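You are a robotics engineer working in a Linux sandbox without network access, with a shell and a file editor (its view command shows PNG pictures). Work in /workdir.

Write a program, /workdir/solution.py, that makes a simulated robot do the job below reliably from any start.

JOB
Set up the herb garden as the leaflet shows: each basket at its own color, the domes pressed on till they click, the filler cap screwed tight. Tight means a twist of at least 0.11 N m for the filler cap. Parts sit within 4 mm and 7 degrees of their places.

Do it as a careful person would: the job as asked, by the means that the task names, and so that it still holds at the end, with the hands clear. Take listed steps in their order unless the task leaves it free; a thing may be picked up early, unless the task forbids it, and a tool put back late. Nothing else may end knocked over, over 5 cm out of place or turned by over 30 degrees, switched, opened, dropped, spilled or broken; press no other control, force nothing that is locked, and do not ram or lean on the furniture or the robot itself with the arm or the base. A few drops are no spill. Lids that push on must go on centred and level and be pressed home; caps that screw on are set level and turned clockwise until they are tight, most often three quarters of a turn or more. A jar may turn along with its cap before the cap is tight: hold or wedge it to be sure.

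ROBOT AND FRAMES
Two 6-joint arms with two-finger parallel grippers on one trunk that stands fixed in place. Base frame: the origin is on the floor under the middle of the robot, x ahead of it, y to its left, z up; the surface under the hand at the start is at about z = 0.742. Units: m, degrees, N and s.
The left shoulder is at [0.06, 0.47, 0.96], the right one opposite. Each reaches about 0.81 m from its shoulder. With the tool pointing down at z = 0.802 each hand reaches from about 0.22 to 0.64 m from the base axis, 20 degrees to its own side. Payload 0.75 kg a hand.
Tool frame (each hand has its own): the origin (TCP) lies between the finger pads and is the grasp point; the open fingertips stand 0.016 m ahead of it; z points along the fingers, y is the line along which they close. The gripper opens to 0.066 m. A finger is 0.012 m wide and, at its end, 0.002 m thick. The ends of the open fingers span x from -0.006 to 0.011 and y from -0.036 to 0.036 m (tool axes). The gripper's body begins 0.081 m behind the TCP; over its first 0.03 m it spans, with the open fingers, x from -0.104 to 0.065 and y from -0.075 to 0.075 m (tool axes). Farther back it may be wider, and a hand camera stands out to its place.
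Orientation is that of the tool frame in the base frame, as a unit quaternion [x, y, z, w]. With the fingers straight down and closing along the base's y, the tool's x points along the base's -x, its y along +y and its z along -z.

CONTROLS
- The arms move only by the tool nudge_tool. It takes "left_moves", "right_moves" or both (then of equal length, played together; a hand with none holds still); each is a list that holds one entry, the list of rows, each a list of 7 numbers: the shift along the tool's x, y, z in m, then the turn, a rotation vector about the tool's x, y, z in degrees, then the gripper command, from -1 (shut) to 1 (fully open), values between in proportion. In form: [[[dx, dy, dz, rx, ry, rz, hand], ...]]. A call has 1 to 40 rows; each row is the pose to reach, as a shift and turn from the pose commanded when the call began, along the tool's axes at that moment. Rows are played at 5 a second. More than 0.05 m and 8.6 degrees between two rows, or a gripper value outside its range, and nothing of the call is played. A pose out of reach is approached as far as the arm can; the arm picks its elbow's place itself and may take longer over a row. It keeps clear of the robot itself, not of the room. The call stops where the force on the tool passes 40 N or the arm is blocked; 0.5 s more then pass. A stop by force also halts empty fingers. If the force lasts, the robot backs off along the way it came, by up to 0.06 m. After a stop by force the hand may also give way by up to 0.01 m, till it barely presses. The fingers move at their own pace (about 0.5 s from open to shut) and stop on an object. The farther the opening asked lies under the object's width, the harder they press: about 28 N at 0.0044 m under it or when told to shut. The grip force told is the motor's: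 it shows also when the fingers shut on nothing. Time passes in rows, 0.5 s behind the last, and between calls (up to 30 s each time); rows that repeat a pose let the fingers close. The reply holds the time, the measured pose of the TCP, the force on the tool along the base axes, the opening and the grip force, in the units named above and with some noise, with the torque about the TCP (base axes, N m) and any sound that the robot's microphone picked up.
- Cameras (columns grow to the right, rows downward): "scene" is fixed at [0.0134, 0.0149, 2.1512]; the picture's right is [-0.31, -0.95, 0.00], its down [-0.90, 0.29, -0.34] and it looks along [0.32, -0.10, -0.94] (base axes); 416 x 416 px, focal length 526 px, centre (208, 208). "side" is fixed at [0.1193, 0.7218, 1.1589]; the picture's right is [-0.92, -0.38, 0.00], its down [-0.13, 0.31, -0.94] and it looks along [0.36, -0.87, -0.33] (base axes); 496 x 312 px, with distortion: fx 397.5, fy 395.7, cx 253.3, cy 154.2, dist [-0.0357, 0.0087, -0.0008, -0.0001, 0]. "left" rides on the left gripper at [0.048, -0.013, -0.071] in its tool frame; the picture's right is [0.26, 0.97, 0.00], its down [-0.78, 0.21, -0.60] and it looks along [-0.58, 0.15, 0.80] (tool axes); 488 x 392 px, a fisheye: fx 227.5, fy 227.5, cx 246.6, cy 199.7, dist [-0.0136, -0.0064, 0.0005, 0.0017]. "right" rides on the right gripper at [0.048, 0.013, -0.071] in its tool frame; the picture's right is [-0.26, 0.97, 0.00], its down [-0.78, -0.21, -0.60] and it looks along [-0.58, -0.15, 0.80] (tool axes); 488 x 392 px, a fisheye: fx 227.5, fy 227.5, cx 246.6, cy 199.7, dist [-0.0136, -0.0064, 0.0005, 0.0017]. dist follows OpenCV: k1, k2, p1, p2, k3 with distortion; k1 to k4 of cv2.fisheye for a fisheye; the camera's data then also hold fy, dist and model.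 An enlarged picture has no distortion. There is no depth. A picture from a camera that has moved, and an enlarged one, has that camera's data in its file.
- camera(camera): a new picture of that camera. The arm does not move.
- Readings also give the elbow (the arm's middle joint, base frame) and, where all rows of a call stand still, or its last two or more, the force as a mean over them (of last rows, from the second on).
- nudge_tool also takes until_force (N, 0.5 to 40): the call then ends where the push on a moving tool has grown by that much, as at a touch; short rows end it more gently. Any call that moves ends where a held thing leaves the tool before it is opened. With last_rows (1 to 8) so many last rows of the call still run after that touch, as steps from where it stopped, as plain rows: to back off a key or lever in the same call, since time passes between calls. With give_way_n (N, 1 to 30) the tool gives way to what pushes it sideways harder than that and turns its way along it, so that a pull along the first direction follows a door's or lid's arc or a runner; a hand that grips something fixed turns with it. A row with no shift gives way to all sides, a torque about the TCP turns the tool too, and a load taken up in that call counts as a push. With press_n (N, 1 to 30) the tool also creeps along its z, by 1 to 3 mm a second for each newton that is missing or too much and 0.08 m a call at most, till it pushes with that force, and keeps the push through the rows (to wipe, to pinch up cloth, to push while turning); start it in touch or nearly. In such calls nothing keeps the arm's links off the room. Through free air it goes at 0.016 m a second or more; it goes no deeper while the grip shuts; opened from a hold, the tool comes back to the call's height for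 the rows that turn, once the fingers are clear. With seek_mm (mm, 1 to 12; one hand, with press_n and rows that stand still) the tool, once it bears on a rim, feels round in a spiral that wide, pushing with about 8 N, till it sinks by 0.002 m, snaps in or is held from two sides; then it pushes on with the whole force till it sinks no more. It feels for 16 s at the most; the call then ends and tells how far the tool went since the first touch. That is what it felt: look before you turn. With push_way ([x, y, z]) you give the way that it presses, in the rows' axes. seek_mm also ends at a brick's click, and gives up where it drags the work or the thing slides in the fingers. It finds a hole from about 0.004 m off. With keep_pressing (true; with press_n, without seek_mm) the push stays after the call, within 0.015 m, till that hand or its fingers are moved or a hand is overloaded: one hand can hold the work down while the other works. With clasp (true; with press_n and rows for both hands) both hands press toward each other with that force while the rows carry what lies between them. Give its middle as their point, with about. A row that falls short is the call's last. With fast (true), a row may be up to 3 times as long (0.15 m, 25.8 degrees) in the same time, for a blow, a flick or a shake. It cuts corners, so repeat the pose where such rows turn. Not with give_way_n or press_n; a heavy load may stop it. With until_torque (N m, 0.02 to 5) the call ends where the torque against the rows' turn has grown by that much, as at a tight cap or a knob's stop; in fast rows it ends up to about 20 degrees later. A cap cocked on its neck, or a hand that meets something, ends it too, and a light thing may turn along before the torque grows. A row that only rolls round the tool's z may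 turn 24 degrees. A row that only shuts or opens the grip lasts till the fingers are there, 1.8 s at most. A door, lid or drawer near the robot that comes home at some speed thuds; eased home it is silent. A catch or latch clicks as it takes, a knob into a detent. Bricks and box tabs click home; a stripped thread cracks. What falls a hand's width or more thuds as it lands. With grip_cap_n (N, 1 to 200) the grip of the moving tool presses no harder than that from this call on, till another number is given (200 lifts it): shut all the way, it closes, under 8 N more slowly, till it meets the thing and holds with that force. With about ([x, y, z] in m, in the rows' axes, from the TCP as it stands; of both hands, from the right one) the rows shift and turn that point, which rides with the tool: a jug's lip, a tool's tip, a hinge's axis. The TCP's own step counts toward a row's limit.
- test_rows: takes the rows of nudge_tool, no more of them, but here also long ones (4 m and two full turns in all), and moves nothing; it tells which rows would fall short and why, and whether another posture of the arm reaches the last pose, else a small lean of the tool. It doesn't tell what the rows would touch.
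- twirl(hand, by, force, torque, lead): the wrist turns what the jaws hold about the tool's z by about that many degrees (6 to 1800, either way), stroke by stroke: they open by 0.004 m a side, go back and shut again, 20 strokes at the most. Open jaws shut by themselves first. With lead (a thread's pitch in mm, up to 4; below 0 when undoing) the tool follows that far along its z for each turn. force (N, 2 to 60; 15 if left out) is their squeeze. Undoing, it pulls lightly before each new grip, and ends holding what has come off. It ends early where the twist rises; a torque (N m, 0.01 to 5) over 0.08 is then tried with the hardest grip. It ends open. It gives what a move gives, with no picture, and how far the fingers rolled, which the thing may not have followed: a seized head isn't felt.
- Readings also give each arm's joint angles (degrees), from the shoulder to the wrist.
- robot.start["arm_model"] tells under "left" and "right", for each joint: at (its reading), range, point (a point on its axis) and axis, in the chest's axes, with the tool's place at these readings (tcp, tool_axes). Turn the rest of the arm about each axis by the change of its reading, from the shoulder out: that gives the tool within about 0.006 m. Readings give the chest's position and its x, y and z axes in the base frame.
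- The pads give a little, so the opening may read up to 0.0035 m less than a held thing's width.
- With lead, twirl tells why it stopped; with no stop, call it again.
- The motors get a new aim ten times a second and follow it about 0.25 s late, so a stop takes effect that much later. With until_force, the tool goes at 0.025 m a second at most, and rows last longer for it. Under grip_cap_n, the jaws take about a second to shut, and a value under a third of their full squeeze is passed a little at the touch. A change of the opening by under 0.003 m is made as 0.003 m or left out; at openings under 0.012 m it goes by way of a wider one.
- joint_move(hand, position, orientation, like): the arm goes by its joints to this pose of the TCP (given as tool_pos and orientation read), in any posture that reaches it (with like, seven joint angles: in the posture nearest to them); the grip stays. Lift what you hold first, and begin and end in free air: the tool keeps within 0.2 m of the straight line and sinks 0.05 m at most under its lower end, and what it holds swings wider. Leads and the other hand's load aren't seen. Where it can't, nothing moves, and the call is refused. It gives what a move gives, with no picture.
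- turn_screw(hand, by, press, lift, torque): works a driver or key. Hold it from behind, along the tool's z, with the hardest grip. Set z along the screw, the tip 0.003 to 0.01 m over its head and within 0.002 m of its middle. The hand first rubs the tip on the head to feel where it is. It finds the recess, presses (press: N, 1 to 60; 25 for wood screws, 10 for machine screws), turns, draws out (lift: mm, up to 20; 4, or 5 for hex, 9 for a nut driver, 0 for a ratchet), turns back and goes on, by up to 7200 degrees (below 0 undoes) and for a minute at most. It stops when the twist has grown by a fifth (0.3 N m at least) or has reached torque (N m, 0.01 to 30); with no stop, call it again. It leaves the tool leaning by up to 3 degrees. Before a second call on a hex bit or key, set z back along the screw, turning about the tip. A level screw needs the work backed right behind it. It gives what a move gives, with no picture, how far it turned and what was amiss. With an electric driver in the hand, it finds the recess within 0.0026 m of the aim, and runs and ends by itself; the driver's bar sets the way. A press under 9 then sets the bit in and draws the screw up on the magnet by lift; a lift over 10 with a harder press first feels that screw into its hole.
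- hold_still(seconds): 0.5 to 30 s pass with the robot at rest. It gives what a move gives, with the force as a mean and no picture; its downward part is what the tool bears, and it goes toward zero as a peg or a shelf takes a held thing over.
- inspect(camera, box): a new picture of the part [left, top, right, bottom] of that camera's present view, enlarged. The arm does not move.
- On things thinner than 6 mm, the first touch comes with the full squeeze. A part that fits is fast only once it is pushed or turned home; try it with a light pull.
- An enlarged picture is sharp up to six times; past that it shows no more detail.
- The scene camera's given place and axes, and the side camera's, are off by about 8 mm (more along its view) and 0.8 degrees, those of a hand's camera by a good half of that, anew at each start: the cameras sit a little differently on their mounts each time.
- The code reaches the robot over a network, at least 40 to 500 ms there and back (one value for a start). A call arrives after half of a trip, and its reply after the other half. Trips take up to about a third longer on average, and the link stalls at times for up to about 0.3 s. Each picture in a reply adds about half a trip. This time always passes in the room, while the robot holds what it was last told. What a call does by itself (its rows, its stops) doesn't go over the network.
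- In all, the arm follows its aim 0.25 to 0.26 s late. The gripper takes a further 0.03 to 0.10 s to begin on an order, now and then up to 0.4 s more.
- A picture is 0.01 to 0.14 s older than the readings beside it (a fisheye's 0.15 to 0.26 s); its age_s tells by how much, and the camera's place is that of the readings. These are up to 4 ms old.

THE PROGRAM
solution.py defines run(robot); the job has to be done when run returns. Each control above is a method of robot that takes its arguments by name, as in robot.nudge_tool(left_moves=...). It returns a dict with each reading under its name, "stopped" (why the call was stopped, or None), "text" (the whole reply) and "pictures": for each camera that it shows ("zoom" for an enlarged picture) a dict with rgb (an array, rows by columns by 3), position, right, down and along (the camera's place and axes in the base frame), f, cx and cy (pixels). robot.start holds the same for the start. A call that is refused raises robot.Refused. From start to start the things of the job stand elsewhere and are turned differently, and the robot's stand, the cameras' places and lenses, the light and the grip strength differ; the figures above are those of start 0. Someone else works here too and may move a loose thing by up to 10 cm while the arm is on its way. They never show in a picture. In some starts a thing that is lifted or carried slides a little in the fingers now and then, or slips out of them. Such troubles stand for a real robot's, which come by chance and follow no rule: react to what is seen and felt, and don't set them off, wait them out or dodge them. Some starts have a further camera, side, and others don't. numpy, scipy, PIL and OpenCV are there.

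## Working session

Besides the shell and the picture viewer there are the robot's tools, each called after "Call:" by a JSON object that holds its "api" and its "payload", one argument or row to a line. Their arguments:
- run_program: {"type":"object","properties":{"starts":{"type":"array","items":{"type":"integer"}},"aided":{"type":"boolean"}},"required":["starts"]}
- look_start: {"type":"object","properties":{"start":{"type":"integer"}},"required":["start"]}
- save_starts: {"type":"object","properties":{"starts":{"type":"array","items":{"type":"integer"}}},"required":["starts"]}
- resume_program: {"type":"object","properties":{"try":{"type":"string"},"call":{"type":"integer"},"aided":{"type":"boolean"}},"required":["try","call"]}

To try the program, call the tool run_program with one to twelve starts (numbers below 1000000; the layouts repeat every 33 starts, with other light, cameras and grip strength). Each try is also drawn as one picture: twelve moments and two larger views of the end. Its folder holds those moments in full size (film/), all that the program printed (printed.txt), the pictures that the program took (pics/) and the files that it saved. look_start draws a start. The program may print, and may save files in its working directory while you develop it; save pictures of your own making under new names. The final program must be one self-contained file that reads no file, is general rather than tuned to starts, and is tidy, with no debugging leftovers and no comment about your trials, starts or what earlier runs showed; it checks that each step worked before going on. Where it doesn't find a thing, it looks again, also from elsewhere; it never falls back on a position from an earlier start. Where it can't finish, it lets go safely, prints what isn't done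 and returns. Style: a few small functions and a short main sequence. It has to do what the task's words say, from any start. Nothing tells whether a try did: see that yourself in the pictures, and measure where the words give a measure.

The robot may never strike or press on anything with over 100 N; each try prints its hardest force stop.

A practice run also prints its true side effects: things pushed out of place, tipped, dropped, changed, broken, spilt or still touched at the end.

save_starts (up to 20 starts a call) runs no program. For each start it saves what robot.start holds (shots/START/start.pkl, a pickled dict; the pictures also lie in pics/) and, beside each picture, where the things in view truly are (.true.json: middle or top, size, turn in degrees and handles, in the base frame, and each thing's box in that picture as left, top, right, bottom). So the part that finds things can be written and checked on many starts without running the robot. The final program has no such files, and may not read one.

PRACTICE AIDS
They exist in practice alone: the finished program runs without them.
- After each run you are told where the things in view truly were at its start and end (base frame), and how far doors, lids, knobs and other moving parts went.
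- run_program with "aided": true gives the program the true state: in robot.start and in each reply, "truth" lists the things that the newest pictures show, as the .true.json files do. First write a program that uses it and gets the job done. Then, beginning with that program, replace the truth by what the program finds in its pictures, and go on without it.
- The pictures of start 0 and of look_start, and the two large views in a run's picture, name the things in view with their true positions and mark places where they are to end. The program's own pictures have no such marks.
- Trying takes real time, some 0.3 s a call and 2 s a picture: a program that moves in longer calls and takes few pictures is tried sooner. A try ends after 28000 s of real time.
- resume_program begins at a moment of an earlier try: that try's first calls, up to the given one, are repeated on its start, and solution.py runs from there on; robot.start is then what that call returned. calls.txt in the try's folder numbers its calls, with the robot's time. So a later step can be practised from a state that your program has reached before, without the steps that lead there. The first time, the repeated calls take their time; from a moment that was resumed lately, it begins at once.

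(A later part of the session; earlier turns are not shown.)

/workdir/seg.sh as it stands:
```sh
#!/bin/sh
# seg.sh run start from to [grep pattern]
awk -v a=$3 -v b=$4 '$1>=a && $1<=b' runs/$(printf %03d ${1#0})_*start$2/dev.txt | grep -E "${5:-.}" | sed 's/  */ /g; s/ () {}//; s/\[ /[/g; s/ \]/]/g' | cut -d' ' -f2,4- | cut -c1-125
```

```bash
cd /workdir && cat src/e_parts.py src/k_plan.py
```

```text
# ---------------------------------------------------------------- the kit (mm; z up from each part's foot)

RIM, FLOOR, CRADLE, SOCKET, SOCKET_FLOOR = 67, 6, (-70, 24), (0, 67.5), 30
LIP, DECK_TOP, NECK, NECK_TOP = 6.5, 10.7, (100, 33), 19.7
HOLES = [(57 * k, -12) for k in range(-2, 3)]
FLANGE, LAMP_SOCKET = 36, (0, 46)


def tank_shape():
    s = Shape(box(-150, 150, -55, -51, 0, 65.4), box(-150, 150, 51, 55, 0, 65.4), box(-150, -146, -55, 55, 0, 65.4),
              box(146, 150, -55, 55, 0, 65.4), box(-150, 150, -55, 55, 0, FLOOR), box(-15.5, 15.5, 55, 80, 0, 65.7))
    s.frame(-150, 150, -55, 55, 65.4, (30, 14), gap=6)
    s.frame(-146.2, 146.2, -51.2, 51.2, 65.4, (10, 4), 1, gap=6)
    s.frame(-150, 150, -55, 55, 0.2, (20, 8), gap=6)
    s.frame(-11.4, 11.4, 59.2, 75.9, 65.7, (7, 6), 1, gap=1)
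    s.line((-15, 80, 65.7), (15, 80, 65.7), 6, Y)
    x, y = CRADLE
    for e in (-1, 1):
        s.line((e * 15.5, 57, 65.7), (e * 15.5, 80, 65.7), 5, e * X)
        s.line((e * 15.5, 80, 5), (e * 15.5, 80, 65), 5, e * X)
        s.line((x + e * 24, y - 17, 13.8), (x + e * 24, y + 17, 13.8), 4, e * X)
        for f in (-1, 1):
            s.line((x + e * 14, y + f * 19, 13.8), (x + e * 22, y + f * 19, 13.8), 2, f * Y)
    return s


def deck_shape():
    s = Shape(box(-150, 150, -55, 55, LIP, DECK_TOP), cone(12, DECK_TOP, 12, NECK_TOP, at=NECK),
              box(-145, 145, -50, 50, 0, LIP))
    s.frame(-150, 150, -55, 55, DECK_TOP, (30, 12), 1, gap=2)
    s.frame(-150, 150, -55, 55, LIP, (30, 12), 1, gap=2)
    for x, y in HOLES:
        s.circle(15.5, DECK_TOP, 16, x, y)
        s.frame(x - 22.1, x + 22.1, -52, -36.7, DECK_TOP + 0.2, (6, 3), -1, gap=1)
    s.circle(12, NECK_TOP, 12, *NECK)
    s.circle(9, NECK_TOP, 12, *NECK, step=1)
    s.block(-29.8, 29.8, 22, 34, 7, 30.8, 2.5, (4, 1, 1))
    return s


def basket_shape():
    s = Shape(cone(12.4, 0, 14.7, FLANGE), cone(21, FLANGE, 21, 39), cone(15.5, 39, 15.5, 50))
    for r, z, count in ((15.5, 50, 24), (13.4, 50, 24), (21, FLANGE, 32), (21, 39, 32), (12.4, 0.2, 24)):
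        s.circle(r, z, count)
    s.side((0, 0, 0), 12.4, (0, 0, FLANGE), 14.7, 8)
    s.side((0, 0, 39), 15.5, (0, 0, 50), 15.5, 3)
    return s


def sponge_shape():
    s = Shape(cone(9.1, 0, 11.9, 34), cone(11.9, 34, 11.8, 56))
    s.circle(11.8, 56, 24)
    s.circle(9.1, 0.1, 24)
    s.circle(3, 56.1, 6, step=1)
    s.side((0, 0, 0), 9.1, (0, 0, 34), 11.9, 10)
    s.side((0, 0, 34), 11.9, (0, 0, 56), 11.8, 7)
    return s


def dome_shape():
    s = Shape(cone(19.1, 0, 18.95, 21), cone(18.95, 21, 15.8, 28.3), cone(15.8, 28.3, 8.4, 31.5))
    s.circle(19.1, 0.1, 48)
    s.side((0, 0, 0), 19.1, (0, 0, 21), 18.95, 8)
    s.shoulder(8.3, 21.3, 10.5, 40)
    s.circle(16, 28.8, 40, step=-2)
    return s


def pump_shape():
    s = Shape(cone(5, 34, 5, 46))
    s.block(-19.9, 19.9, -14.9, 14.9, 0, 33.8, 2.5, (10, 8, 8))
    s.circle(5, 46, 14)
    s.circle(3.2, 46, 10, step=1)
    return s


def cap_shape():
    s = Shape(cone(16.5, 0, 16.2, 15.3, 4, 17))
    s.circle(16.5, 0.2, 40)
    s.circle(16.2, 15.3, 32)
    s.circle(12.6, -0.1, 32, step=1)
    s.side((0, 0, 0), 16.5, (0, 0, 14), 16.5, 5)
    return s


def post_shape():
    s = Shape()
    s.block(-10.75, 10.75, -7.9, 7.9, -79.9, 79.9, 0.3, (8, 6, 24))
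    return s


def lamp_shape():
    s = Shape()
    s.block(-109.9, 109.9, -58.4, -8.2, 0.3, 18, 4, (30, 10, 2))
    s.block(-15.3, 15.3, -9, 36, 0.2, 17.9, 0.6, (0, 10, 0))
    s.block(-15.3, 15.3, 33.8, 58.4, 0, 30.6, 0.3, (8, 6, 6))
    for x in np.linspace(50, 90, 7):
        for e in (-1, 1):
            s.frame(e * x - 1, e * x + 1, -47.3, -19.3, 18.2, (1, 2), 1)
    return s


def leaflet_shape():
    s = Shape(Solid([(x, y, z) for x in (-210, 210) for y, z in ((0, 0), (0, 4), (150.5, 265), (150.5, 0))]))
    s.line((-210, 0, 3), (210, 0, 3), 30, -Y)
    s.line((-210, 150.5, 265), (210, 150.5, 265), 30, Y)
    for e in (-1, 1):
        s.line((e * 210, 0, 4), (e * 210, 150.5, 265), 20, e * X)
    return s


TIP, OPEN, SPARE = np.array([4.2, 0, 15]) * MM, 66 * MM, 10 * MM


@cache
def finger_shape(width):
    """Both fingers in the tool's frame, at an opening in mm."""
    s = Shape()
    for e in (-1, 1):
        def at(x, y, z):
            return np.array([x, e * (y + width / 2), z])
        tip = [at(x, y, 16.3) for x in (-0.6, 8.9) for y in (0, 1.7)]
        root = [at(x, y, z) for x, z in ((19.3, -38), (-26, -53), (19, -53)) for y in (6.3, 26.7)]
        bulge = [at(x, y, z) for x, z in ((19, -38), (27.5, -48), (27, -55), (-26, -53), (20, -82), (-20, -82))
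                 for y in (7, 27)]
        s.solids += [Solid(tip + root), Solid(bulge)]
        s.line(at(8, 0, 16.5), at(0.3, -0.2, 16.1), 8, Z, 1)
        s.line(at(-0.6, -0.2, 16), at(-25.1, 6.6, -51), 24, -X, 1)
        s.line(at(8.7, 1.66, 16.54), at(16.6, 20.5, -24.1), 20, e * Y, 1)
        s.line(at(11, 1.17, 5.7), at(19.3, 5.9, -37.6), 6, X)
        s.line(at(2.3, 1.9, -2), at(-16.8, 7.1, -55), 8, X)
    return s


@cache
def gripper_shape(width):
    """Fingers, rail, camera, side block and wrist."""
    return Shape(*finger_shape(width).solids, box(-25, 25, -75, 75, -105, -81), box(38, 65, -25, 25, -90, -67),
                 box(-104, -50, -24, 24, -150, -97), box(-34, 34, -40, 40, -220, -105))


def gripper_dots(width):
    return gripper_shape(round(min(width, OPEN) / MM)).dots


def turns(count):
    return [pose(turn=Z * 2 * np.pi * k / count) for k in range(count)]


@dataclass(eq=False)
class Grip:
    """A way to hold a part: the tool's pose in the part's frame."""
    T: np.ndarray
    width: float
    cost: float


def grips(point, width, headings=(0,), tilts=range(-40, 51, 10), cost=0):
    """Grips with the fingertips at a point, in mm. Tilted fingers reach a little past it."""
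    return [Grip(pose(np.array(point) * MM, Z * heading * DEG) @ pose(4 * MM * np.sin(tilt * DEG) * X, Y * (180 - tilt) * DEG)
                 @ pose(-TIP), width * MM, cost) for heading in headings for tilt in tilts]


def side_grips(height, width, heading=0):
    """Grips across a part that has toppled."""
    return grips((0, 0, height), width, [heading], (70, 90, -90, -110, -130), 2)


def end_grips(length, tilts=(0,)):
    """Grips on the foot and the top of a part that has toppled."""
    lying = pose(length / 2 * MM * Z, X * np.pi / 2)
    return [Grip(lying @ grip.T @ pose(3 * MM * Z), grip.width, 8) for grip in grips((0, 0, 0), length, (0, 180), tilts)]


class Kind:
    """What is known of a sort of part: alike are the turns that leave it the same; its weight and the squeeze
    that it bears are in N. Its feet are the points that go into its seat, by depth and with so much play, in mm.
    On its way in, its leading edge dips by lean degrees, along x and y; a part that goes over its seat dips the other
    edge. rests are the turns in degrees with which it can lie on the table, the usual one first, and fallen more grips
    for the others. Soft parts give in a grip."""

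    def __init__(self, shape, alike, ways=(), weight=0, squeeze=28, soft=False, depth=0, play=1, feet=(0 * X,),
                 lean=(0, 0), rests=(0 * X,), fallen=()):
        self.shape, self.alike, self.round = shape, np.array(alike), len(alike) > 4
        self.weight, self.squeeze, self.soft, self.lean = weight, squeeze, soft, np.r_[lean, 0] * DEG
        self.depth, self.play, self.feet = depth * MM, play * MM, np.array(feet) * MM
        self.grips = [grip for grip in ways if shape.distance(apply(grip.T, gripper_dots(grip.width + SPARE))).min() > MM]
        self.rests, self.fallen = [self.lying(turn * DEG) for turn in rests], list(fallen)
        self.middle = (shape.corners().max(0) + shape.corners().min(0)) / 2

    def lying(self, turn):
        """The part's pose on the table after this turn."""
        return pose(-Z * apply(pose(turn=turn), self.shape.corners())[:, 2].min(), turn)

    def headings(self, rest, count):
        """Such a pose in so many headings, as far as they differ."""
        return [T @ rest for T in turns(1 if self.round and rest[2, 2] > 0.9 else count)]


ROUND, FAR = turns(24), range(20, 61, 5)
LEAFLET, TANK = Kind(leaflet_shape(), turns(1)), Kind(tank_shape(), turns(1))
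PUMP = Kind(pump_shape(), turns(2), grips((0, 0, 24), 40, (90,)) + grips((0, 0, 24), 30)
            + grips((0, 0, 38), 10, range(0, 180, 30), (0, 10, 20), 3) + grips((0, 0, 41), 10, range(0, 180, 30), FAR, 4),
            weight=0.6, depth=8, feet=((-20, 0, 0), (20, 0, 0)), lean=(4, 5), rests=(0 * X, 90 * X, 90 * Y),
            fallen=side_grips(17, 40, 90) + side_grips(17, 30) + end_grips(46, range(-90, 90, 15)))
DECK = Kind(deck_shape(), turns(1), grips((0, 28, 19), 12, (0, 180)) + grips((0, 27, 19), 59.6, (90, -90), cost=8),
            weight=2.2, depth=LIP, play=0.9, feet=((-145, 0, 0), (145, 0, 0), (0, -50, 0), (0, 50, 0)), lean=(0.7, 2.5))
CAP = Kind(cap_shape(), ROUND, grips((0, 0, 8), 33), squeeze=18, depth=3, rests=(0 * X, 90 * X, 180 * X),
           fallen=side_grips(8, 33))
BASKET = Kind(basket_shape(), ROUND, grips((0, 0, 45), 31) + grips((0, 0, 46), 31, tilts=FAR, cost=2),
              squeeze=15, depth=FLANGE, play=2, rests=(0 * X, 76.6 * X), fallen=side_grips(18, 27))
SPONGE = Kind(sponge_shape(), ROUND, grips((0, 0, 47), 23.6) + grips((-2, 0, 51), 23.6, tilts=FAR, cost=3), squeeze=6,
              soft=True, depth=47, play=2.5, rests=(0 * X, 86 * X), fallen=side_grips(38, 23.6) + end_grips(56))
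DOME = Kind(dome_shape(), ROUND, grips((0, 0, 14), 38) + grips((-1, 0, 17), 38, tilts=FAR, cost=3), squeeze=8,
            soft=True, depth=11, play=1.2, lean=(-10, -10), rests=(0 * X, 90 * X), fallen=side_grips(12, 38))
POST = Kind(post_shape(), [T @ U for T in turns(2) for U in (pose(), pose(turn=X * np.pi))],
            grips((0, 0, 20), 22, (90,), range(-130, -29, 10)) + grips((0, 0, 20), 16, (0,), range(-130, -29, 10), 1)
            + grips((0, 0, 55), 22, (90,), (-50, -40), 12) + grips((0, 0, 55), 16, (0,), (-50, -40), 12),
            weight=0.6, depth=36, play=0.7, feet=((-11, 0, -80), (11, 0, -80)), lean=(7, 9), rests=(90 * X, 90 * Y))
LAMP = Kind(lamp_shape(), turns(1), grips((0, 5, 8), 30.6, (90, -90)) + grips((0, 16, 8), 30.6, (90, -90), cost=1)
            + grips((0, 3, 12), 30.6, (90,), FAR, 3) + grips((0, 7, 14), 30.6, (90,), FAR, 4)
            + grips((0, 2, 15), 30.6, (90,), FAR, 8)
            + grips((30, -33.3, 8), 50, (0, 180), cost=3) + grips((-30, -33.3, 8), 50, (0, 180), cost=3),
            weight=1.5, depth=26, play=0.7, feet=((-11, 46, 0), (11, 46, 0)), lean=(-6, -8))


# ---------------------------------------------------------------- choosing grips and ways

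def strain(arm, tools):
    """How awkward these tool poses are for the arm; infinite where it cannot work there."""
    waist, shoulder, elbow, forearm, wrist, roll = np.moveaxis(arm.aim(tools), -1, 0) / DEG
    able = ((np.abs(waist) < 120) & (shoulder < 69.7) & (elbow > 25) & (elbow < 165) & (np.abs(forearm) < 140)
            & (wrist > 18) & (wrist < 120) & (np.abs(roll) < 163))
    cost = ((np.maximum(60 - elbow, 0) / 12) ** 2 + (np.maximum(40 - wrist, 0) / 15) ** 2
            + (np.maximum(shoulder - 63, 0) / 3) ** 2 + (forearm / 100) ** 2 + (roll / 200) ** 2)
    return np.where(able, cost, np.inf)


def hold_costs(bench, tools, rise):
    """Cost for each arm of working at these tool poses and of rising from them. Beyond the table's top there may be
    furniture, which the gripper's side block has to stay above."""
    tilt = np.arccos(np.clip(-tools[..., 2, 2], -1, 1)) / DEG
    sight = np.arccos(np.clip(-tools[..., 2, :3] @ (-0.58, 0, 0.8), -1, 1)) / DEG
    block = tools[..., :3, :] @ (-0.104, 0, -0.097, 1)
    astray = (block[..., 2] < bench.table.T[2, 3] + 0.1) & ~covers(bench.top, block)
    cost = 6 * np.tanh((tilt / 50) ** 2) + (np.maximum(sight - 65, 0) / 12) ** 2 + 20 * astray
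    return np.array([cost + (strain(arm, tools) + strain(arm, raised(tools, rise))) / 2 for arm in bench.arms])


def options(bench, part, T, rise, grips=None, obstacles=()):
    """Tool poses, by grip and turn, for the part at the pose T, and their costs for each arm."""
    grips = grips or part.grips
    tools = T @ part.kind.alike @ np.array([grip.T for grip in grips])[:, None]
    costs, things = hold_costs(bench, tools, rise), bench.things(part) + list(obstacles)
    for i, grip in enumerate(grips):
        able = np.isfinite(costs[:, i]).any(0)
        if able.any():
            room = bench.hand_room(tools[i, able], grip.width + SPARE, things)
            costs[:, i, able] += np.where(room > -6 * MM, 4 * np.exp(-room.clip(-6 * MM) / (3 * MM)), np.inf)
            costs[:, i] += grip.cost + part.tried.count(grip)
    return tools, costs


def cheapest(costs):
    return np.unravel_index(costs.argmin(), costs.shape)


def stopovers(bench, part, rest):
    """Poses where the part could be put down for a new grip: on the table, the deck also on the tank's rim."""
    inside = cv2.erode(bench.top * ~bench.clutter, np.ones((21, 21)))
    places = np.array([pose((x, y, 0)) for x in np.arange(0.24, 0.62, 0.025) for y in np.arange(-0.5, 0.45, 0.025)])
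    poses = (places[:, None] @ part.kind.headings(rest, 16)).reshape(-1, 4, 4)
    poses = list(bench.table.T @ poses[covers(inside, spread_out(poses, 0.8 * part.kind.shape.dots[::13])).all(1)])
    if part is bench.deck:
        poses += [bench.tank.T @ pose((x * MM, 0, RIM * MM), turn * DEG * Z)
                  for x in range(-105, 106, 15) for turn in (-30, -15, 0, 15, 30) if abs(x) > 15]
    return np.array(poses)


def overhang(part):
    """How far a part has to be drawn out from under the robot's base plate before it can be lifted."""
    return max(BASE_PLATE.corners()[:, 0].max() + 0.012 - apply(part.T, part.kind.shape.corners())[:, 0].min(), 0)


def plan(bench, part, goal):
    """Arm, grip and the tool's pose on the part for taking it, and a stopover if that grip cannot bring it to its goal."""
    tools, taking = options(bench, part, part.T, 0.03)
    taking = np.maximum(taking, hold_costs(bench, pose(overhang(part) * X) @ tools, 0.03))
    leaving = options(bench, part, goal, part.kind.depth + 0.01)[1].min(2)
    leaving[:, len(part.kind.grips):] = np.inf
    costs, stop = taking + leaving[..., None], None
    for rest in part.kind.rests[:None if part.toppled else 1] * int(costs.min() > 9):
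        poses = stopovers(bench, part, rest)
        holds = part.kind.alike[::3 if part.kind.round else 1] @ np.array([grip.T for grip in part.grips])[:, None]
        easiest = np.array([hold_costs(bench, poses[:, None] @ hold, 0.03).min(2) for hold in holds]).transpose(2, 1, 0)
        onward = easiest + (easiest + leaving).min((1, 2), keepdims=True) + 5
        rough = (taking.min(2) + onward).min((1, 2))
        free = (poses[i] for i in np.argsort(rough) if rough[i] < costs.min() and has_room(bench, part, poses[i]))
        for T in islice(free, 12 if part.kind.round and not part.toppled else 60):
            between = options(bench, part, T, 0.03)[1].min(2)
            total = taking + between[..., None] + (between + leaving).min() + 5
            if total.min() < costs.min():
                costs, stop = total, T
        leaving = np.minimum(leaving, onward.min(0, initial=np.inf) + 5)
    if np.isinf(costs.min()):
        part.missed.append(part.T)
        raise Trouble('no grip reaches both the part and its place')
    arm, grip, turn = cheapest(costs)
    return bench.arms[arm], part.grips[grip], inv(part.T) @ tools[grip, turn], stop


def free_place(bench, arm):
    """A pose on the table at which the arm can put down what it holds, within easy reach and upright if it can."""
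    part, index = arm.load, bench.arms.index(arm)
    holds = part.kind.alike @ arm.hold.T
    poses = stopovers(bench, part, min(part.kind.rests, key=lambda rest: max((rest @ holds)[:, 2, 2].min(), -0.45)))
    costs = hold_costs(bench, poses[:, None] @ holds, 0.03)[index].min(1)
    costs += 50 * np.maximum(np.linalg.norm((poses - arm.foot)[:, :2, 3], axis=1) - 0.45, 0)
    for T in poses[np.argsort(costs)[:np.isfinite(costs).sum()]]:
        if has_room(bench, part, T) and np.isfinite(options(bench, part, T, 0.03, arm.holds())[1][index].min()):
            return T
    raise Trouble('there is no place to put it down')


def has_room(bench, part, T):
    shape, things = part.kind.shape, bench.things(part) + bench.blocked
    if T[2, 3] > bench.table.T[2, 3] + 0.05:
        return True
    return all(min(other.distance(apply(inv(U) @ T, shape.dots)).min(), shape.distance(apply(inv(T) @ U, other.dots)).min())
               > 0.012 for other, U in things)


def way_room(bench, arm, path):
    tools, things = np.array([arm.reached(q) for q in path]), bench.things(arm.load)
    room = bench.hand_room(tools, max(arm.width, arm.opening), things)
    if arm.load:
        room = np.minimum(room, bench.room(spread_out(tools @ arm.load.local, arm.load.kind.shape.dots), things).min(1))
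    return room


def finely(path):
    """A path of joint readings in small steps, without its first point."""
    return np.vstack([np.linspace(a, b, int(np.abs(a - b).max() / (2 * DEG) + 1.999))[1:] for a, b in zip(path, path[1:])])


def travel(bench, arm, goal):
    """Takes the tool through free air to a pose: up, across and down, and slowly where room is short."""
    start, best = arm.tool.T, (np.inf, None)
    for height, span in product((0, 0.03, 0.06, 0.1, 0.15, 0.2), (0.588, 0.5, 0.42)):
        up, down = [arm.ascent(T, max(start[2, 3], goal[2, 3]) + height - T[2, 3], span) for T in (start, goal)]
        path = finely(np.vstack([up, down[::-1]]))
        if len(path) == 0:
            return
        room, places = way_room(bench, arm, np.vstack([up[0], path])), np.array([arm.reached(q) for q in path])
        ends = [gap + 0.5 * np.linalg.norm((places - T)[:, :2, 3], axis=1) - 2 * MM
                for gap, T in ((room[0], start), (room[-1], goal))]
        lack = (np.minimum(np.min(ends, 0), 0.025) - room[1:]).max() + 4 * max(min(room[0], room[-1], 3 * MM) - room.min(), 0)
        best = min(best, (lack, path), key=itemgetter(0))
        if lack < 0:
            break
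    if best[0] > 0.02:
        raise Trouble('there is no free way')
    arm.follow(best[1], 1 if best[0] < 0 else 0.4)


def parked(arm):
    return np.linalg.norm((arm.tool.T - arm.home)[:3, 3]) < 0.03


def call_up(bench, arm):
    """Clears the way for this arm."""
    for other in bench.arms:
        if other is not arm and not parked(other):
            travel(bench, other, other.home)
```

```bash
cd /workdir && cat src/j_bench.py src/l_look.py
```

```text
# ---------------------------------------------------------------- the work place

BASKETS = ('blue', 'green', 'orange', 'purple', 'yellow')


class Bench:
    """The arms, the cameras and all that is known of the things on the table."""

    def __init__(self, robot):
        self.link, self.belief = link, belief = Link(robot), Belief()
        self.table = Frame(belief, None, pose(0.742 * Z), spread((0, 0, 8), (0.1, 0.1, 0)))
        self.scene = Camera(link, 'scene', belief, None, View(robot.start['pictures']['scene'], None).given,
                            spread((6, 6, 12), 0.6))
        self.arms = [Arm(link, name, belief) for name in ('left', 'right')]
        self.parts, self.top, self.clutter = [], np.zeros(CELLS, np.uint8), np.zeros(CELLS, bool)
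        self.blocked, self.struck = [(BASE_PLATE, pose(-0.05 * Z))], []
        self.leaflet, self.tank = self.add('leaflet', LEAFLET, 'white'), self.add('tank', TANK, 'white')
        self.deck, self.lamp = self.add('deck', DECK, 'dark'), self.add('lamp', LAMP, 'white')
        self.post = self.add('post', POST, 'grey')
        self.baskets = {colour: self.add(colour + ' basket', BASKET, colour) for colour in BASKETS}
        self.cap, self.pump = self.add('filler cap', CAP, 'blue'), self.add('pump', PUMP, 'dark')
        self.sponges = [self.add('sponge', SPONGE, 'brown') for _ in HOLES]
        self.domes = [self.add('dome', DOME, 'clear') for _ in HOLES]
        for arm in self.arms:
            view, fingers = View(robot.start['pictures'][arm.name], arm.camera), finger_shape(round(arm.width / MM))
            self.accept(Fit(view, arm.tool, lambda T: fingers.edges, inv(arm.mount), self.doubt(view, arm.tool)))

    def add(self, name, kind, colour):
        self.parts.append(Part(self.belief, name, kind, colour))
        return self.parts[-1]

    def other(self, arm):
        return self.arms[1 - self.arms.index(arm)]

    def known(self, *but):
        return [part for part in self.parts if part.located and part not in but]

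    def squash(self, part):
        """How a soft part is pressed flat by the fingers that hold it."""
        for arm in self.arms:
            if arm.load is part and part.kind.soft:
                across, share = part.local[1, :3], np.clip(1 - (arm.width + 0.7 * MM) / arm.hold.width, 0, 0.25)
                return pose(turn=np.eye(3) - share * np.outer(across, across))
        return pose()

    def edges(self, view, part, T):
        """The edge points of a part that can be seen when T is its pose in the camera."""
        shape, T = part.kind.shape, T @ self.squash(part)
        eye = np.linalg.inv(T)[:3, 3]
        edges = shape.seen_from(eye)
        edges = edges[view.shows(view.project(apply(T, edges[:, :3])))]
        screens = [(other.kind.shape, inv(other.T) @ view.T @ T, -0.3 * MM) for other in self.known(part)]
        screens += [(shape, pose(), -0.15 * MM), (view.camera.fingers, view.camera.local @ view.aim @ T, 0.8 * MM)]
        screens += [(gripper_shape(round(arm.width / MM)), inv(arm.tool.T) @ view.T @ T, MM)
                    for arm in self.arms if arm.camera is not view.camera]
        for screen, U, margin in screens:
            edges = edges[~screen.hides(apply(U, edges[:, :3]), apply(U, eye), margin)]
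        return turned(self.squash(part), edges)

    def doubt(self, view, frame):
        """Covariance of a frame's pose in the camera."""
        H = frame.slope_in(view.camera)
        return H @ self.belief.cov @ H.T + spread(0.3, 0.2)

    def fit(self, view, part):
        return Fit(view, part, lambda T: self.edges(view, part, T), inv(view.T) @ part.T, self.doubt(view, part))

    def accept(self, fit, least=0.55):
        if fit.share > least:
            step = twist(inv(fit.frame.T) @ fit.view.T @ fit.T)
            trust = np.linalg.inv(np.eye(6) + fit.info @ slack(fit.T, fit.middle))
            self.belief.update(fit.frame.slope_in(fit.view.camera), trust @ fit.info, trust @ (fit.pull + fit.info @ step))
        return fit.share > least

    def observe(self, view, part):
        """Follows a part in a picture. Where its outline fits poorly, it may have slid in the fingers or,
        which takes more to believe, been knocked."""
        fit, sure = self.fit(view, part), 0.6 if part.colour == 'clear' and part.parent is self.table else 0.71
        held = part.parent is view.camera.parent
        if fit.count > 25 and fit.share < (0.96 if held else 0.87):
            other = wide_fit(view, part, lambda T: self.edges(view, part, T), self.doubt(view, part) + part.jolt(), 10)
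            margin = 0.03 + (0 if held else 3 * np.exp(-2 * max(other.merit, -3)))
            if other.count > 25 and other.share > sure and other.merit > fit.merit + margin:
                part.loosen(part.jolt())
                fit = other
        jump = np.linalg.norm(apply(view.T @ fit.T, fit.middle) - apply(part.T, fit.middle))
        return self.accept(fit, min(0.55 + 0.05 * jump / MM, sure)) and fit.count >= 20

    def orient(self, view, parts):
        """Finds a group of parts all at once, where the group's pose in the camera is far from sure."""
        def edges_at(T):
            return np.vstack([turned(U, self.edges(view, part, T @ U)) for part, U in layout])
        layout, cov = [(part, inv(parts[0].T) @ part.T) for part in parts], self.belief.cov.copy()
        found = self.accept(wide_fit(view, parts[0], edges_at, self.doubt(view, parts[0]), 40), 0.6)
        self.belief.cov += 0.03 * (cov - self.belief.cov)
        return found

    def trial(self, views, part, wary, score, T, aslant=0.1):
        """Tries a part at a pose on the table. Returns what that is worth, the fit and what was tried."""
        part.attach(self.table, (4, 4, 0.1), (0.1, 0.1, 5), self.table.T @ T)
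        fit = self.fit(best_view(views, part), part)
        surprise = part.surprise(wary) + 0.3 * covers(self.clutter, part.middle)
        part.forget()
        return (fit.share > 0.5) * (score + fit.share - surprise), fit, score, T, aslant

    def perch(self, views, part, T):
        """The pose near T, if one shows, at which a fallen part lies aslant on other things."""
        for mm, degrees in ((20, 14), (10, 7), (5, 3)):
            part.attach(self.table, mm, degrees, T)
            view = best_view(views, part)
            fit = wide_fit(view, part, lambda U: self.edges(view, part, U), self.doubt(view, part), 2 * mm)
            T = view.T @ fit.T
        part.forget()
        return [(0.45, inv(self.table.T) @ T, 10)] if fit.share > 0.8 and fit.count > 40 else []

    def find(self, views, parts, wary=True):
        """Looks all over the table for those of the parts that are missing, in the pictures of one camera.
        A wary search takes only what shows plainly. A part that was lost may have toppled."""
        def rank(trial):
            return trial[0] + (trial[0] > 0.9 and part.lost_at is not None) * max(trial[1].merit + 1, 0)
        chart, found = TableMap(views, self), []
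        for part in [part for part in parts if not part.located]:
            rests = part.kind.rests[:1 if part.lost_at is None else None]
            candidates = sum((chart.candidates(part, rest)[:6] for rest in rests), [])
            if part.landing is not None:
                for T in [part.landing] + [self.table.T @ raised(T, 0.02) for _, T in candidates[:2]]:
                    candidates += self.perch(views, part, T)
            trials = [self.trial(views, part, wary, *candidate) for candidate in candidates]
            worth, fit, score, T, aslant = max(trials, key=rank, default=(0,) * 5)
            if trials and fit.share < 0.85 and not part.kind.round:
                trials += [self.trial(views, part, wary, score - 0.15, pose(T[:3, 3]) @ U @ pose(turn=T[:3, :3]), aslant)
                           for U in turns(18)]
                worth, fit, score, T, aslant = max(trials, key=rank)
            if worth > 0.9 and fit.share > wary * (0.62 if part.landing is None else 0.75):
                part.attach(self.table, 0, 0, fit.view.T @ fit.T)
                found.append((fit, T, aslant))
        for fit, T, aslant in found:
            fit.frame.attach(self.table, (100, 100, aslant), (aslant, aslant, 20), self.table.T @ T)
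            self.accept(fit, 0)

    def overview(self):
        """Enlarged pictures of the whole table from the scene camera."""
        whole = self.scene.shoot()
        ground = whole.pixels([(x, y, 0.74) for x in np.linspace(0.25, 0.7, 5) for y in np.linspace(-0.6, 0.45, 10)])
        middles = np.unique(np.clip(np.round(4 * ground / whole.size), 1, 3), axis=0) * whole.size / 4
        return [self.scene.zoom(middle, whole.size[0] / 4) for middle in middles]

    def map_table(self, views):
        """Notes where things show that are not of the kit, and the rest of the table's top."""
        chart = TableMap(views, self)
        self.clutter = chart.seen & ~chart.bare & ~ndimage.binary_dilation(chart.shadows(self.things()), iterations=5)
        self.top = chart.top * ~ndimage.binary_opening(self.clutter, np.ones((9, 9)))

    def room(self, points, things):
        """How far points are from the table, the robot's base plate and these shapes at their poses."""
        gaps = np.minimum(points[..., 2] - self.table.T[2, 3], BASE_PLATE.distance(points) - 0.005)
        low, high = points.reshape(-1, 3).min(0) - 0.03, points.reshape(-1, 3).max(0) + 0.03
        for shape, T in things:
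            corners = apply(T, shape.corners())
            if (corners.max(0) > low).all() and (corners.min(0) < high).all():
                gaps = np.minimum(gaps, shape.distance(apply(inv(T), points)))
        return gaps

    def things(self, *but):
        return [(part.kind.shape, part.T) for part in self.known(*but) if part.parent not in but]

    def hand_room(self, tools, width, things):
        """Room around the gripper at these poses. More is asked for the farther from the fingertips,
        and an overlap counts threefold."""
        dots = gripper_dots(width)
        gaps = self.room(spread_out(tools, dots), things)
        return (np.minimum(gaps, 3 * gaps) - 0.04 * (TIP[2] - dots[:, 2])).min(-1)


def best_view(views, part):
    return max(views, key=lambda view: view.margin(apply(part.T, part.kind.shape.corners())))


def slack(T, middle):
    """What a single picture cannot tell of a part whose pose in the camera is T, about the middle of what it shows."""
    sight = apply(T, middle)
    far, A = np.linalg.norm(sight), carry(pose(middle, T[:3, :3].T @ rot(cross(Z, unit(sight)))))
    return A @ spread((0.1 + 0.4 * far, 0.1 + 0.4 * far, 2 * far + 6 * far ** 2), (1.2 * far, 1.2 * far, 0.2 * far)) @ A.T


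def turned(T, edges):
    return np.column_stack([apply(T, edges[:, :3]), edges[:, 3:6] @ T[:3, :3].T, edges[:, 6:9] @ T[:3, :3].T, edges[:, 9]])


def spread_out(poses, points):
    return points @ poses[..., :3, :3].swapaxes(-1, -2) + poses[..., None, :3, 3]


# ---------------------------------------------------------------- looking around

def views(bench, arm, spots):
    """Pictures with a target before the fingers, from those spots that the arm can get to. A spot is the target,
    the heading from the way out from the shoulder, the tool's tilt and its distance."""
    if not any(other.load for other in bench.arms):
        call_up(bench, arm)
    for target, heading, tilt, distance in spots:
        out = target - arm.foot[:3, 3]
        T = pose(target, Z * (np.arctan2(out[1], out[0]) + arm.side * heading * DEG)) @ pose(turn=Y * (180 - tilt) * DEG)
        T = arm.lifted(T @ pose(distance * np.array([0.2, 0, -1])), 0, 0.56)
        if within_limits(arm.aim(T), 3 * DEG) and bench.hand_room(T, OPEN, bench.things()) > 0.02:
            arm.opening = OPEN
            travel(bench, arm, T)
            yield arm.shoot()


def calibrate(bench, arm):
    """Learns the arm's errors from views of the parts in several postures."""
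    parts, oriented = bench.known(bench.leaflet), False
    if not parts:
        raise Trouble('the scene camera does not show the parts')
    far = parts[0].T[:3, 3]
    near = np.array([0.38, 0.3 * arm.side, far[2]])
    for view in views(bench, arm, ((far, 0, 0, 0.24), (near, 0, 0, 0.2), (near, 70, -15, 0.16), (far, 50, 20, 0.2),
                                   (far, -30, 25, 0.18))):
        oriented = oriented or bench.orient(view, parts)
        for part in bench.known():
            if oriented and np.linalg.norm((part.T - view.T)[:3, 3]) < 0.42:
                bench.observe(view, part)
    if not oriented:
        raise Trouble(f'the {arm.name} camera does not show the parts')


def nearest_arm(bench, point):
    return min(bench.arms, key=lambda arm: np.linalg.norm(point - arm.foot[:3, 3]))


def table_views(bench, hints):
    """Pictures from the hands' cameras: of these points first, then of the whole table."""
    for point in hints:
        yield from views(bench, nearest_arm(bench, point), [(point, 0, tilt, 0.1) for tilt in (-20, 10, 35)])
    places = ((0.3, 0.58), (0.55, 0.55), (0.6, 0.25), (0.45, 0.05), (0.24, 0.15), (0.26, 0.35))
    for posture, arm in product(((0, -10, 0.24), (60, -25, 0.16)), bench.arms[::-1]):
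        yield from views(bench, arm, [(np.array([x, y * arm.side, bench.table.T[2, 3]]), *posture) for x, y in places])


def sweep(bench, parts):
    """Looks over the table till all of these parts are found: warily, and then once more."""
    for wary in (True, False):
        pictures = table_views(bench, [part.lost_at for part in parts if part.lost_at is not None])
        while (missing := [part for part in parts if not part.located]) and (view := next(pictures, None)):
            bench.find([view], missing, wary)
    if missing:
        raise Trouble('no camera shows the ' + ' or the '.join(part.name for part in missing))


def look_around(bench):
    for arm in bench.arms:
        arm.reset()
        arm.rise(max(1.03 - arm.tool.T[2, 3], 0.01))
    call_up(bench, None)
    overview = bench.overview()
    bench.find(overview, bench.parts)
    bench.find(overview, [bench.leaflet], wary=False)
    for arm in bench.arms:
        calibrate(bench, arm)
    call_up(bench, None)
    bench.find(overview, bench.parts)
    sweep(bench, [part for part in bench.parts if part is not bench.leaflet])
    bench.map_table(overview)


def seen_in(bench, view, parts):
    return [part for part in dict.fromkeys(parts) if bench.observe(view, part)]


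def look(bench, arm, *parts):
    """Takes a picture with the hand's camera; returns those of the parts that it finds there."""
    return seen_in(bench, arm.shoot(), parts)


def look_on(bench, arm, target, radius):
    """Sets the free hand to watch a place from the side."""
    for view in islice(views(bench, arm, [(target, heading, 60, 0.32) for heading in (-45, -25, 0)]), 1):
        arm.gaze = view.around(target, radius)


def garden(bench):
    """The tank and all that is built on it."""
    parts = [bench.tank]
    for holder in parts:
        parts += [part for part in bench.parts if part.parent is holder]
    return parts


def from_above(bench, part, radius):
    """An enlarged picture of what lies around the part, with both arms out of the way."""
    call_up(bench, None)
    return bench.scene.zoom(*bench.scene.shoot().around(part.middle, radius))


def find_garden(bench):
    """Makes sure of where the garden stands; it may have been pushed."""
    view, parts = from_above(bench, bench.tank, 0.3), garden(bench)
    if not seen_in(bench, view, [part for part in parts if part in (bench.tank, bench.deck)]):
        bench.tank.slide(50, 15)
        if not bench.orient(view, parts):
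            raise Trouble('the tank does not show')


def shows(bench, part):
    """Looks at a part from several sides and tells whether it is there."""
    pictures = views(bench, nearest_arm(bench, part.middle), [(part.middle, heading, 35, 0.09) for heading in (-35, 0, 35)])
    seen = [part in seen_in(bench, view, garden(bench) + [part]) for view in pictures]
    return 2 * sum(seen) > len(seen)


def label_colours(bench):
    """The colours of the deck's labels, hole by hole."""
    def hue(logs):
        return unit(logs - logs.mean(-1, keepdims=True))
    view = from_above(bench, bench.deck, 0.2)
    bench.observe(view, bench.deck)
    spots = np.array([[(x + u, v, DECK_TOP) for u in range(-18, 19, 2) for v in range(-49, -39)] for x, _ in HOLES])
    labels = hue(np.log(view.sample(view.pixels(apply(bench.deck.T, spots * MM))).mean(1) + 8))
    baskets = hue(np.array([(COLOURS[name][0], 0, COLOURS[name][1]) for name in bench.baskets]))
    return [list(bench.baskets)[k] for k in linear_sum_assignment(labels @ baskets.T, maximize=True)[1]]
```

```bash
cd /workdir && cat src/d_fit.py && ./seg.sh 056 143 0 140 'pump' | head -90
```

```text
# ---------------------------------------------------------------- fitting outlines

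def twist(T):
    return np.r_[T[:3, 3], rotvec(T)]


def moved(T, step):
    """The pose T after a small shift and turn along its own axes."""
    return T @ pose(step[:3], step[3:])


def carry(T):
    """Takes a small shift and turn in T's axes into those of the frame that T is given in."""
    A = np.zeros((6, 6))
    A[:3, :3] = A[3:, 3:] = T[:3, :3]
    A[:3, 3:] = np.cross(T[:3, 3], T[:3, :3].T).T
    return A


def spread(mm, degrees):
    """Covariance of a pose from its standard deviations."""
    return np.diag(np.r_[np.broadcast_to(mm, 3) * MM, np.broadcast_to(degrees, 3) * DEG] ** 2)


def slopes(view, points, normals, T):
    """How far each edge point moves along its normal, in pixels, for each small change of T."""
    local = apply(T, points)
    shifts = view.project(local[:, None] + 1e-5 * T[:3, :3].T) - view.project(local)[:, None]
    linear = (shifts * normals[:, None]).sum(2) / 1e-5
    return np.hstack([linear, np.cross(points, linear)])


def search(view, edges, T, cov):
    """The pose within the spread cov around T at which most edge points lie on a colour step."""
    edges = edges[::len(edges) // 150 + 1]
    pixels, normals = view.outline(edges, T)
    root = np.linalg.cholesky(cov + 1e-14 * np.eye(6))
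    J = slopes(view, edges[:, :3], normals, T) @ root
    reach = int(np.clip(3.5 * np.linalg.norm(J, axis=1).max() + 3, 4, 70))
    offsets, strengths = view.steps(pixels, normals, edges[:, 9], reach)
    marks = np.sqrt(np.clip((strengths - 0.5) / 4, 0, 1)).astype(np.float32)
    _, sizes, axes = np.linalg.svd(J / np.sqrt(len(J)), full_matrices=False)
    rows, rng = np.arange(len(edges)), np.random.default_rng(0)
    best, width, count = np.zeros((1, 6)), np.inf, 3000
    for blur in np.maximum(sizes[0] / np.array([5, 8, 14, 25, 50]), 0.7):
        soft = np.minimum(cv2.GaussianBlur(marks, (0, 1), 2 * blur) * 5 * blur, 1)
        soft = soft - 0.5 * np.minimum(cv2.GaussianBlur(marks, (0, 1), 8 * blur) * 5 * blur, 1)
        noise = rng.standard_normal((count, len(sizes))) * np.minimum(width / (sizes + 1e-9), 1.2 if count > 1500 else 0.4)
        tries = np.vstack([best, best[rng.integers(len(best), size=count)] + noise @ axes])
        columns = np.clip((2 * tries @ J.T + marks.shape[1] / 2).astype(int), 0, marks.shape[1] - 1)
        scores = soft[rows, columns].mean(1) - 0.004 * (tries ** 2).sum(1)
        best, width, count = tries[np.argsort(-scores)[:30]], blur, 1000
    return moved(T, root @ best[0])


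def stretches(pixels, normals):
    """How much of the outline each edge point stands for; edges that fall together count once."""
    gaps = pixels - pixels[:, None]
    in_line = (np.abs((gaps * normals[:, None]).sum(2)) < 1.5) & (np.abs(normals @ normals.T) > 0.9)
    return 1 / (in_line * np.exp(-(gaps ** 2).sum(2) / 128)).sum(1)


class Fit:
    """Pose T of a part in a camera, found from a guess with the spread cov.

    share is the part of its outline that was found; edges that are faint or lost in glare are hardly missed. merit
    ranks fits of one part in one picture. info is the inverse covariance that the picture alone gives, pull the step
    from T to the picture's own best pose, times info.
    """

    def __init__(self, view, frame, edges_at, guess, cov):
        self.view, self.frame, self.T = view, frame, guess
        self.share, self.merit, self.count, self.middle = 0.0, -np.inf, 0, np.zeros(3)
        edges = edges_at(guess)
        if len(edges) < 8:
            return
        T, prior = search(view, edges, guess, cov), np.linalg.inv(cov + 1e-14 * np.eye(6))
        for reach in (3, 2, 1.2):
            edges = edges_at(T)
            if len(edges) < 8:
                return
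            pixels, normals = view.outline(edges, T)
            J = slopes(view, edges[:, :3], normals, T)
            grain = np.hypot(0.45, 0.2 * MM * np.linalg.norm(J[:, :3], axis=1))
            offsets, strengths = view.steps(pixels, normals, edges[:, 9], 3 * reach * grain.max())
            rows, step = np.arange(len(edges)), np.zeros(6)
            for _ in range(3):
                gaps = (offsets - (J @ step)[:, None]) / grain[:, None]
                pick = (np.minimum(strengths, 7) * np.exp(-0.25 * (gaps / reach) ** 2)).argmax(1)
                gap, clear = gaps[rows, pick], np.clip(strengths[rows, pick] - 0.5, 0, 1)
                weights = clear / (1 + (gap / reach) ** 2) ** 2 / grain ** 2 * min(0.5, 40 / len(edges))
                info, pull = J.T @ (J * weights[:, None]), J.T @ (weights * offsets[rows, pick])
                step = np.linalg.solve(info + prior, pull + prior @ twist(inv(T) @ guess))
            T = moved(T, step)
        self.T, self.info, self.pull, self.count = T, info, pull - info @ step, len(edges)
        self.pixels, self.middle, self.found = pixels, edges[:, :3].mean(0), clear * (np.abs(gap) < 2)
        faint, glaring = np.abs(edges[:, 9]) > 1, view.sample(pixels).min(1) > 240
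        lengths = stretches(pixels, normals) * np.maximum(self.found, np.select([faint, glaring], [0.01, 0.2], 1))
        hits = np.sqrt(np.clip((strengths[rows, pick] - 0.5) / 4, 1e-6, 1)) * np.exp(-(gap / 1.7) ** 2)
        self.share, self.merit = self.found @ lengths / lengths.sum(), np.log(hits @ lengths / np.sqrt(lengths.sum()) + 1e-9)


def wide_fit(view, frame, edges_at, cov, tries):
    """The best fit from several starts within a spread that is too wide for one; a far one has less merit."""
    def worth(fit):
        off = twist(inv(guess) @ fit.T)
        return fit.merit - 0.05 * np.sqrt(off @ np.linalg.solve(cov, off))
    guess = inv(view.T) @ frame.T
    edges = edges_at(guess)
    fits = [Fit(view, frame, lambda T: edges[::len(edges) // 300 + 1], moved(guess, step * (k > 0)), cov)
            for k, step in enumerate(np.random.default_rng(0).multivariate_normal(np.zeros(6), cov * tries / 40, tries))]
    fit = Fit(view, frame, edges_at, max(fits, key=worth).T, cov / 16)
    fit.merit = worth(fit)
    return fit
15 p9 fit scene pump 0.92 94 m 1.16 [-1.3 0.7 2.3 0.1 0. 1.3]
17 p10 fit left pump 0.76 86 m 0.92 [-0.1 0.1 -0.5 -0.1 -0.1 -0.2]
28 p15 fit right pump 0.74 86 m 1.09 [-0.5 0.4 -0. -0. -0.1 0.2]
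32 p17 fit right pump 0.92 26 m 0.70 [-0.3 -0. -0.3 -0. 0.1 0.1]
34 p18 fit right pump 0.85 94 m 1.21 [-0. 0.1 -0.1 -0.1 -0. 0.1]
37 p19 STEP pump
37 p19 PLAN pump [0.39 -0.09] right tilt 0 width 0.04 stop [0.29 -0.05]
39 p20 fit right pump 0.84 87 m 1.37 [0.1 0.1 0.2 -0.1 -0. 0.2]
42 p21 fit right pump 0.90 76 m 1.37 [0. -0. 0.3 0. 0. 0.]
45 p22 fit right pump 0.98 64 m 1.51 [1.1 -0.1 0.2 -0.1 -0.5 -0.2]
46 p22 DROP pump 10 15 [0.31 -0.05 0.82]
63 p33 wide pump p 29 0.70 87 [0.3 -0.09 0.75] [20.51 3.26 166.9]
63 p33 wide pump p 29 0.74 87 [0.31 -0.09 0.76] [-7.34 -10.41 167.14]
63 p33 wide pump p 29 0.73 84 [0.29 -0.08 0.71] [14.9 13.17 -12.28]
63 p33 fit scene pump 1.00 54 m 0.91 [2.3 -0.2 0.4 0. -3.5 0.]
65 p34 wide pump p 34 1.00 54 [0.3 -0.07 0.75] [93.19 -8.75 -8.98]
65 p34 wide pump p 34 0.50 79 [0.3 -0.08 0.74] [7.15 -9.05 -11.51]
65 p34 wide pump p 34 0.45 57 [0.3 -0.09 0.75] [12.54 -0.43 -116.1]
65 p34 fit right pump 0.99 54 m 0.94 [-0.2 0. 2.5 0. 18.5 -0.1]
65 p34 FOUND pump table [0.3 -0.09 0.75] [-0. 1. -0.]
65 p34 PLAN pump [0.3 -0.07] right tilt -20 width 0.04 stop [0.39 -0.03]
67 p35 fit right pump 0.88 43 m 0.98 [0.1 0.2 -0.3 -0. 0.3 0.]
70 p36 fit right pump 0.91 43 m 1.08 [-0.2 0.6 -0.2 -0.1 -0.2 0.]
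73 p37 fit right pump 0.94 68 m 1.28 [-0.2 -0.4 0.2 -0.5 1.4 -4.1]
75 p38 fit right pump 0.93 72 m 1.24 [0.9 -3.1 0.6 0.1 -1.4 -1.7]
79 p39 fit right pump 1.00 96 m 1.26 [2.3 -1.5 -0.6 1.1 -1. 3.3]
91 p50 PLAN pump [0.39 -0.02] left tilt 51 width 0.04 stop None
93 p51 fit left pump 0.89 35 m 0.87 [-0.9 0.4 2.1 -0.2 0.3 -0.5]
96 p52 fit left pump 0.87 13 m 0.54 [0.5 0.1 -0.4 -0.2 0.1 -0.1]
110 p63 fit scene pump 0.89 78 m 1.09 [0.5 -0.2 0.1 -0. -2.3 -0.]
112 p64 fit left pump 0.76 81 m 1.05 [1.8 -0.3 -0.6 -0. -2.1 -0.]
112 p64 FOUND pump table [0.39 0. 0.75] [-0. 1. 0.]
112 p64 PLAN pump [0.39 -0.02] left tilt 50 width 0.04 stop None
114 p65 fit left pump 0.90 38 m 1.00 [-1.4 0.7 0.3 0. 0.3 -0.1]
117 p66 fit left pump 0.52 9 m -0.40 [0.1 -0. -0.1 -0. 0. -0.]
131 p77 fit scene pump 0.89 78 m 1.10 [0.6 -0.2 0. -0. -2.3 -0.]
133 p78 fit left pump 0.80 81 m 1.06 [1.8 -0.2 1. -0. -2.4 -0.]
133 p78 FOUND pump table [0.39 0. 0.75] [-0. 1. 0.]
133 p78 PLAN pump [0.39 -0.02] left tilt 50 width 0.04 stop None
135 p79 fit left pump 1.00 39 m 1.06 [0.1 0.2 0.8 -0. 0.4 -0.]
138 p80 fit left pump 0.56 8 m -0.06 [-0. 0. 0. 0. -0. 0.]
```

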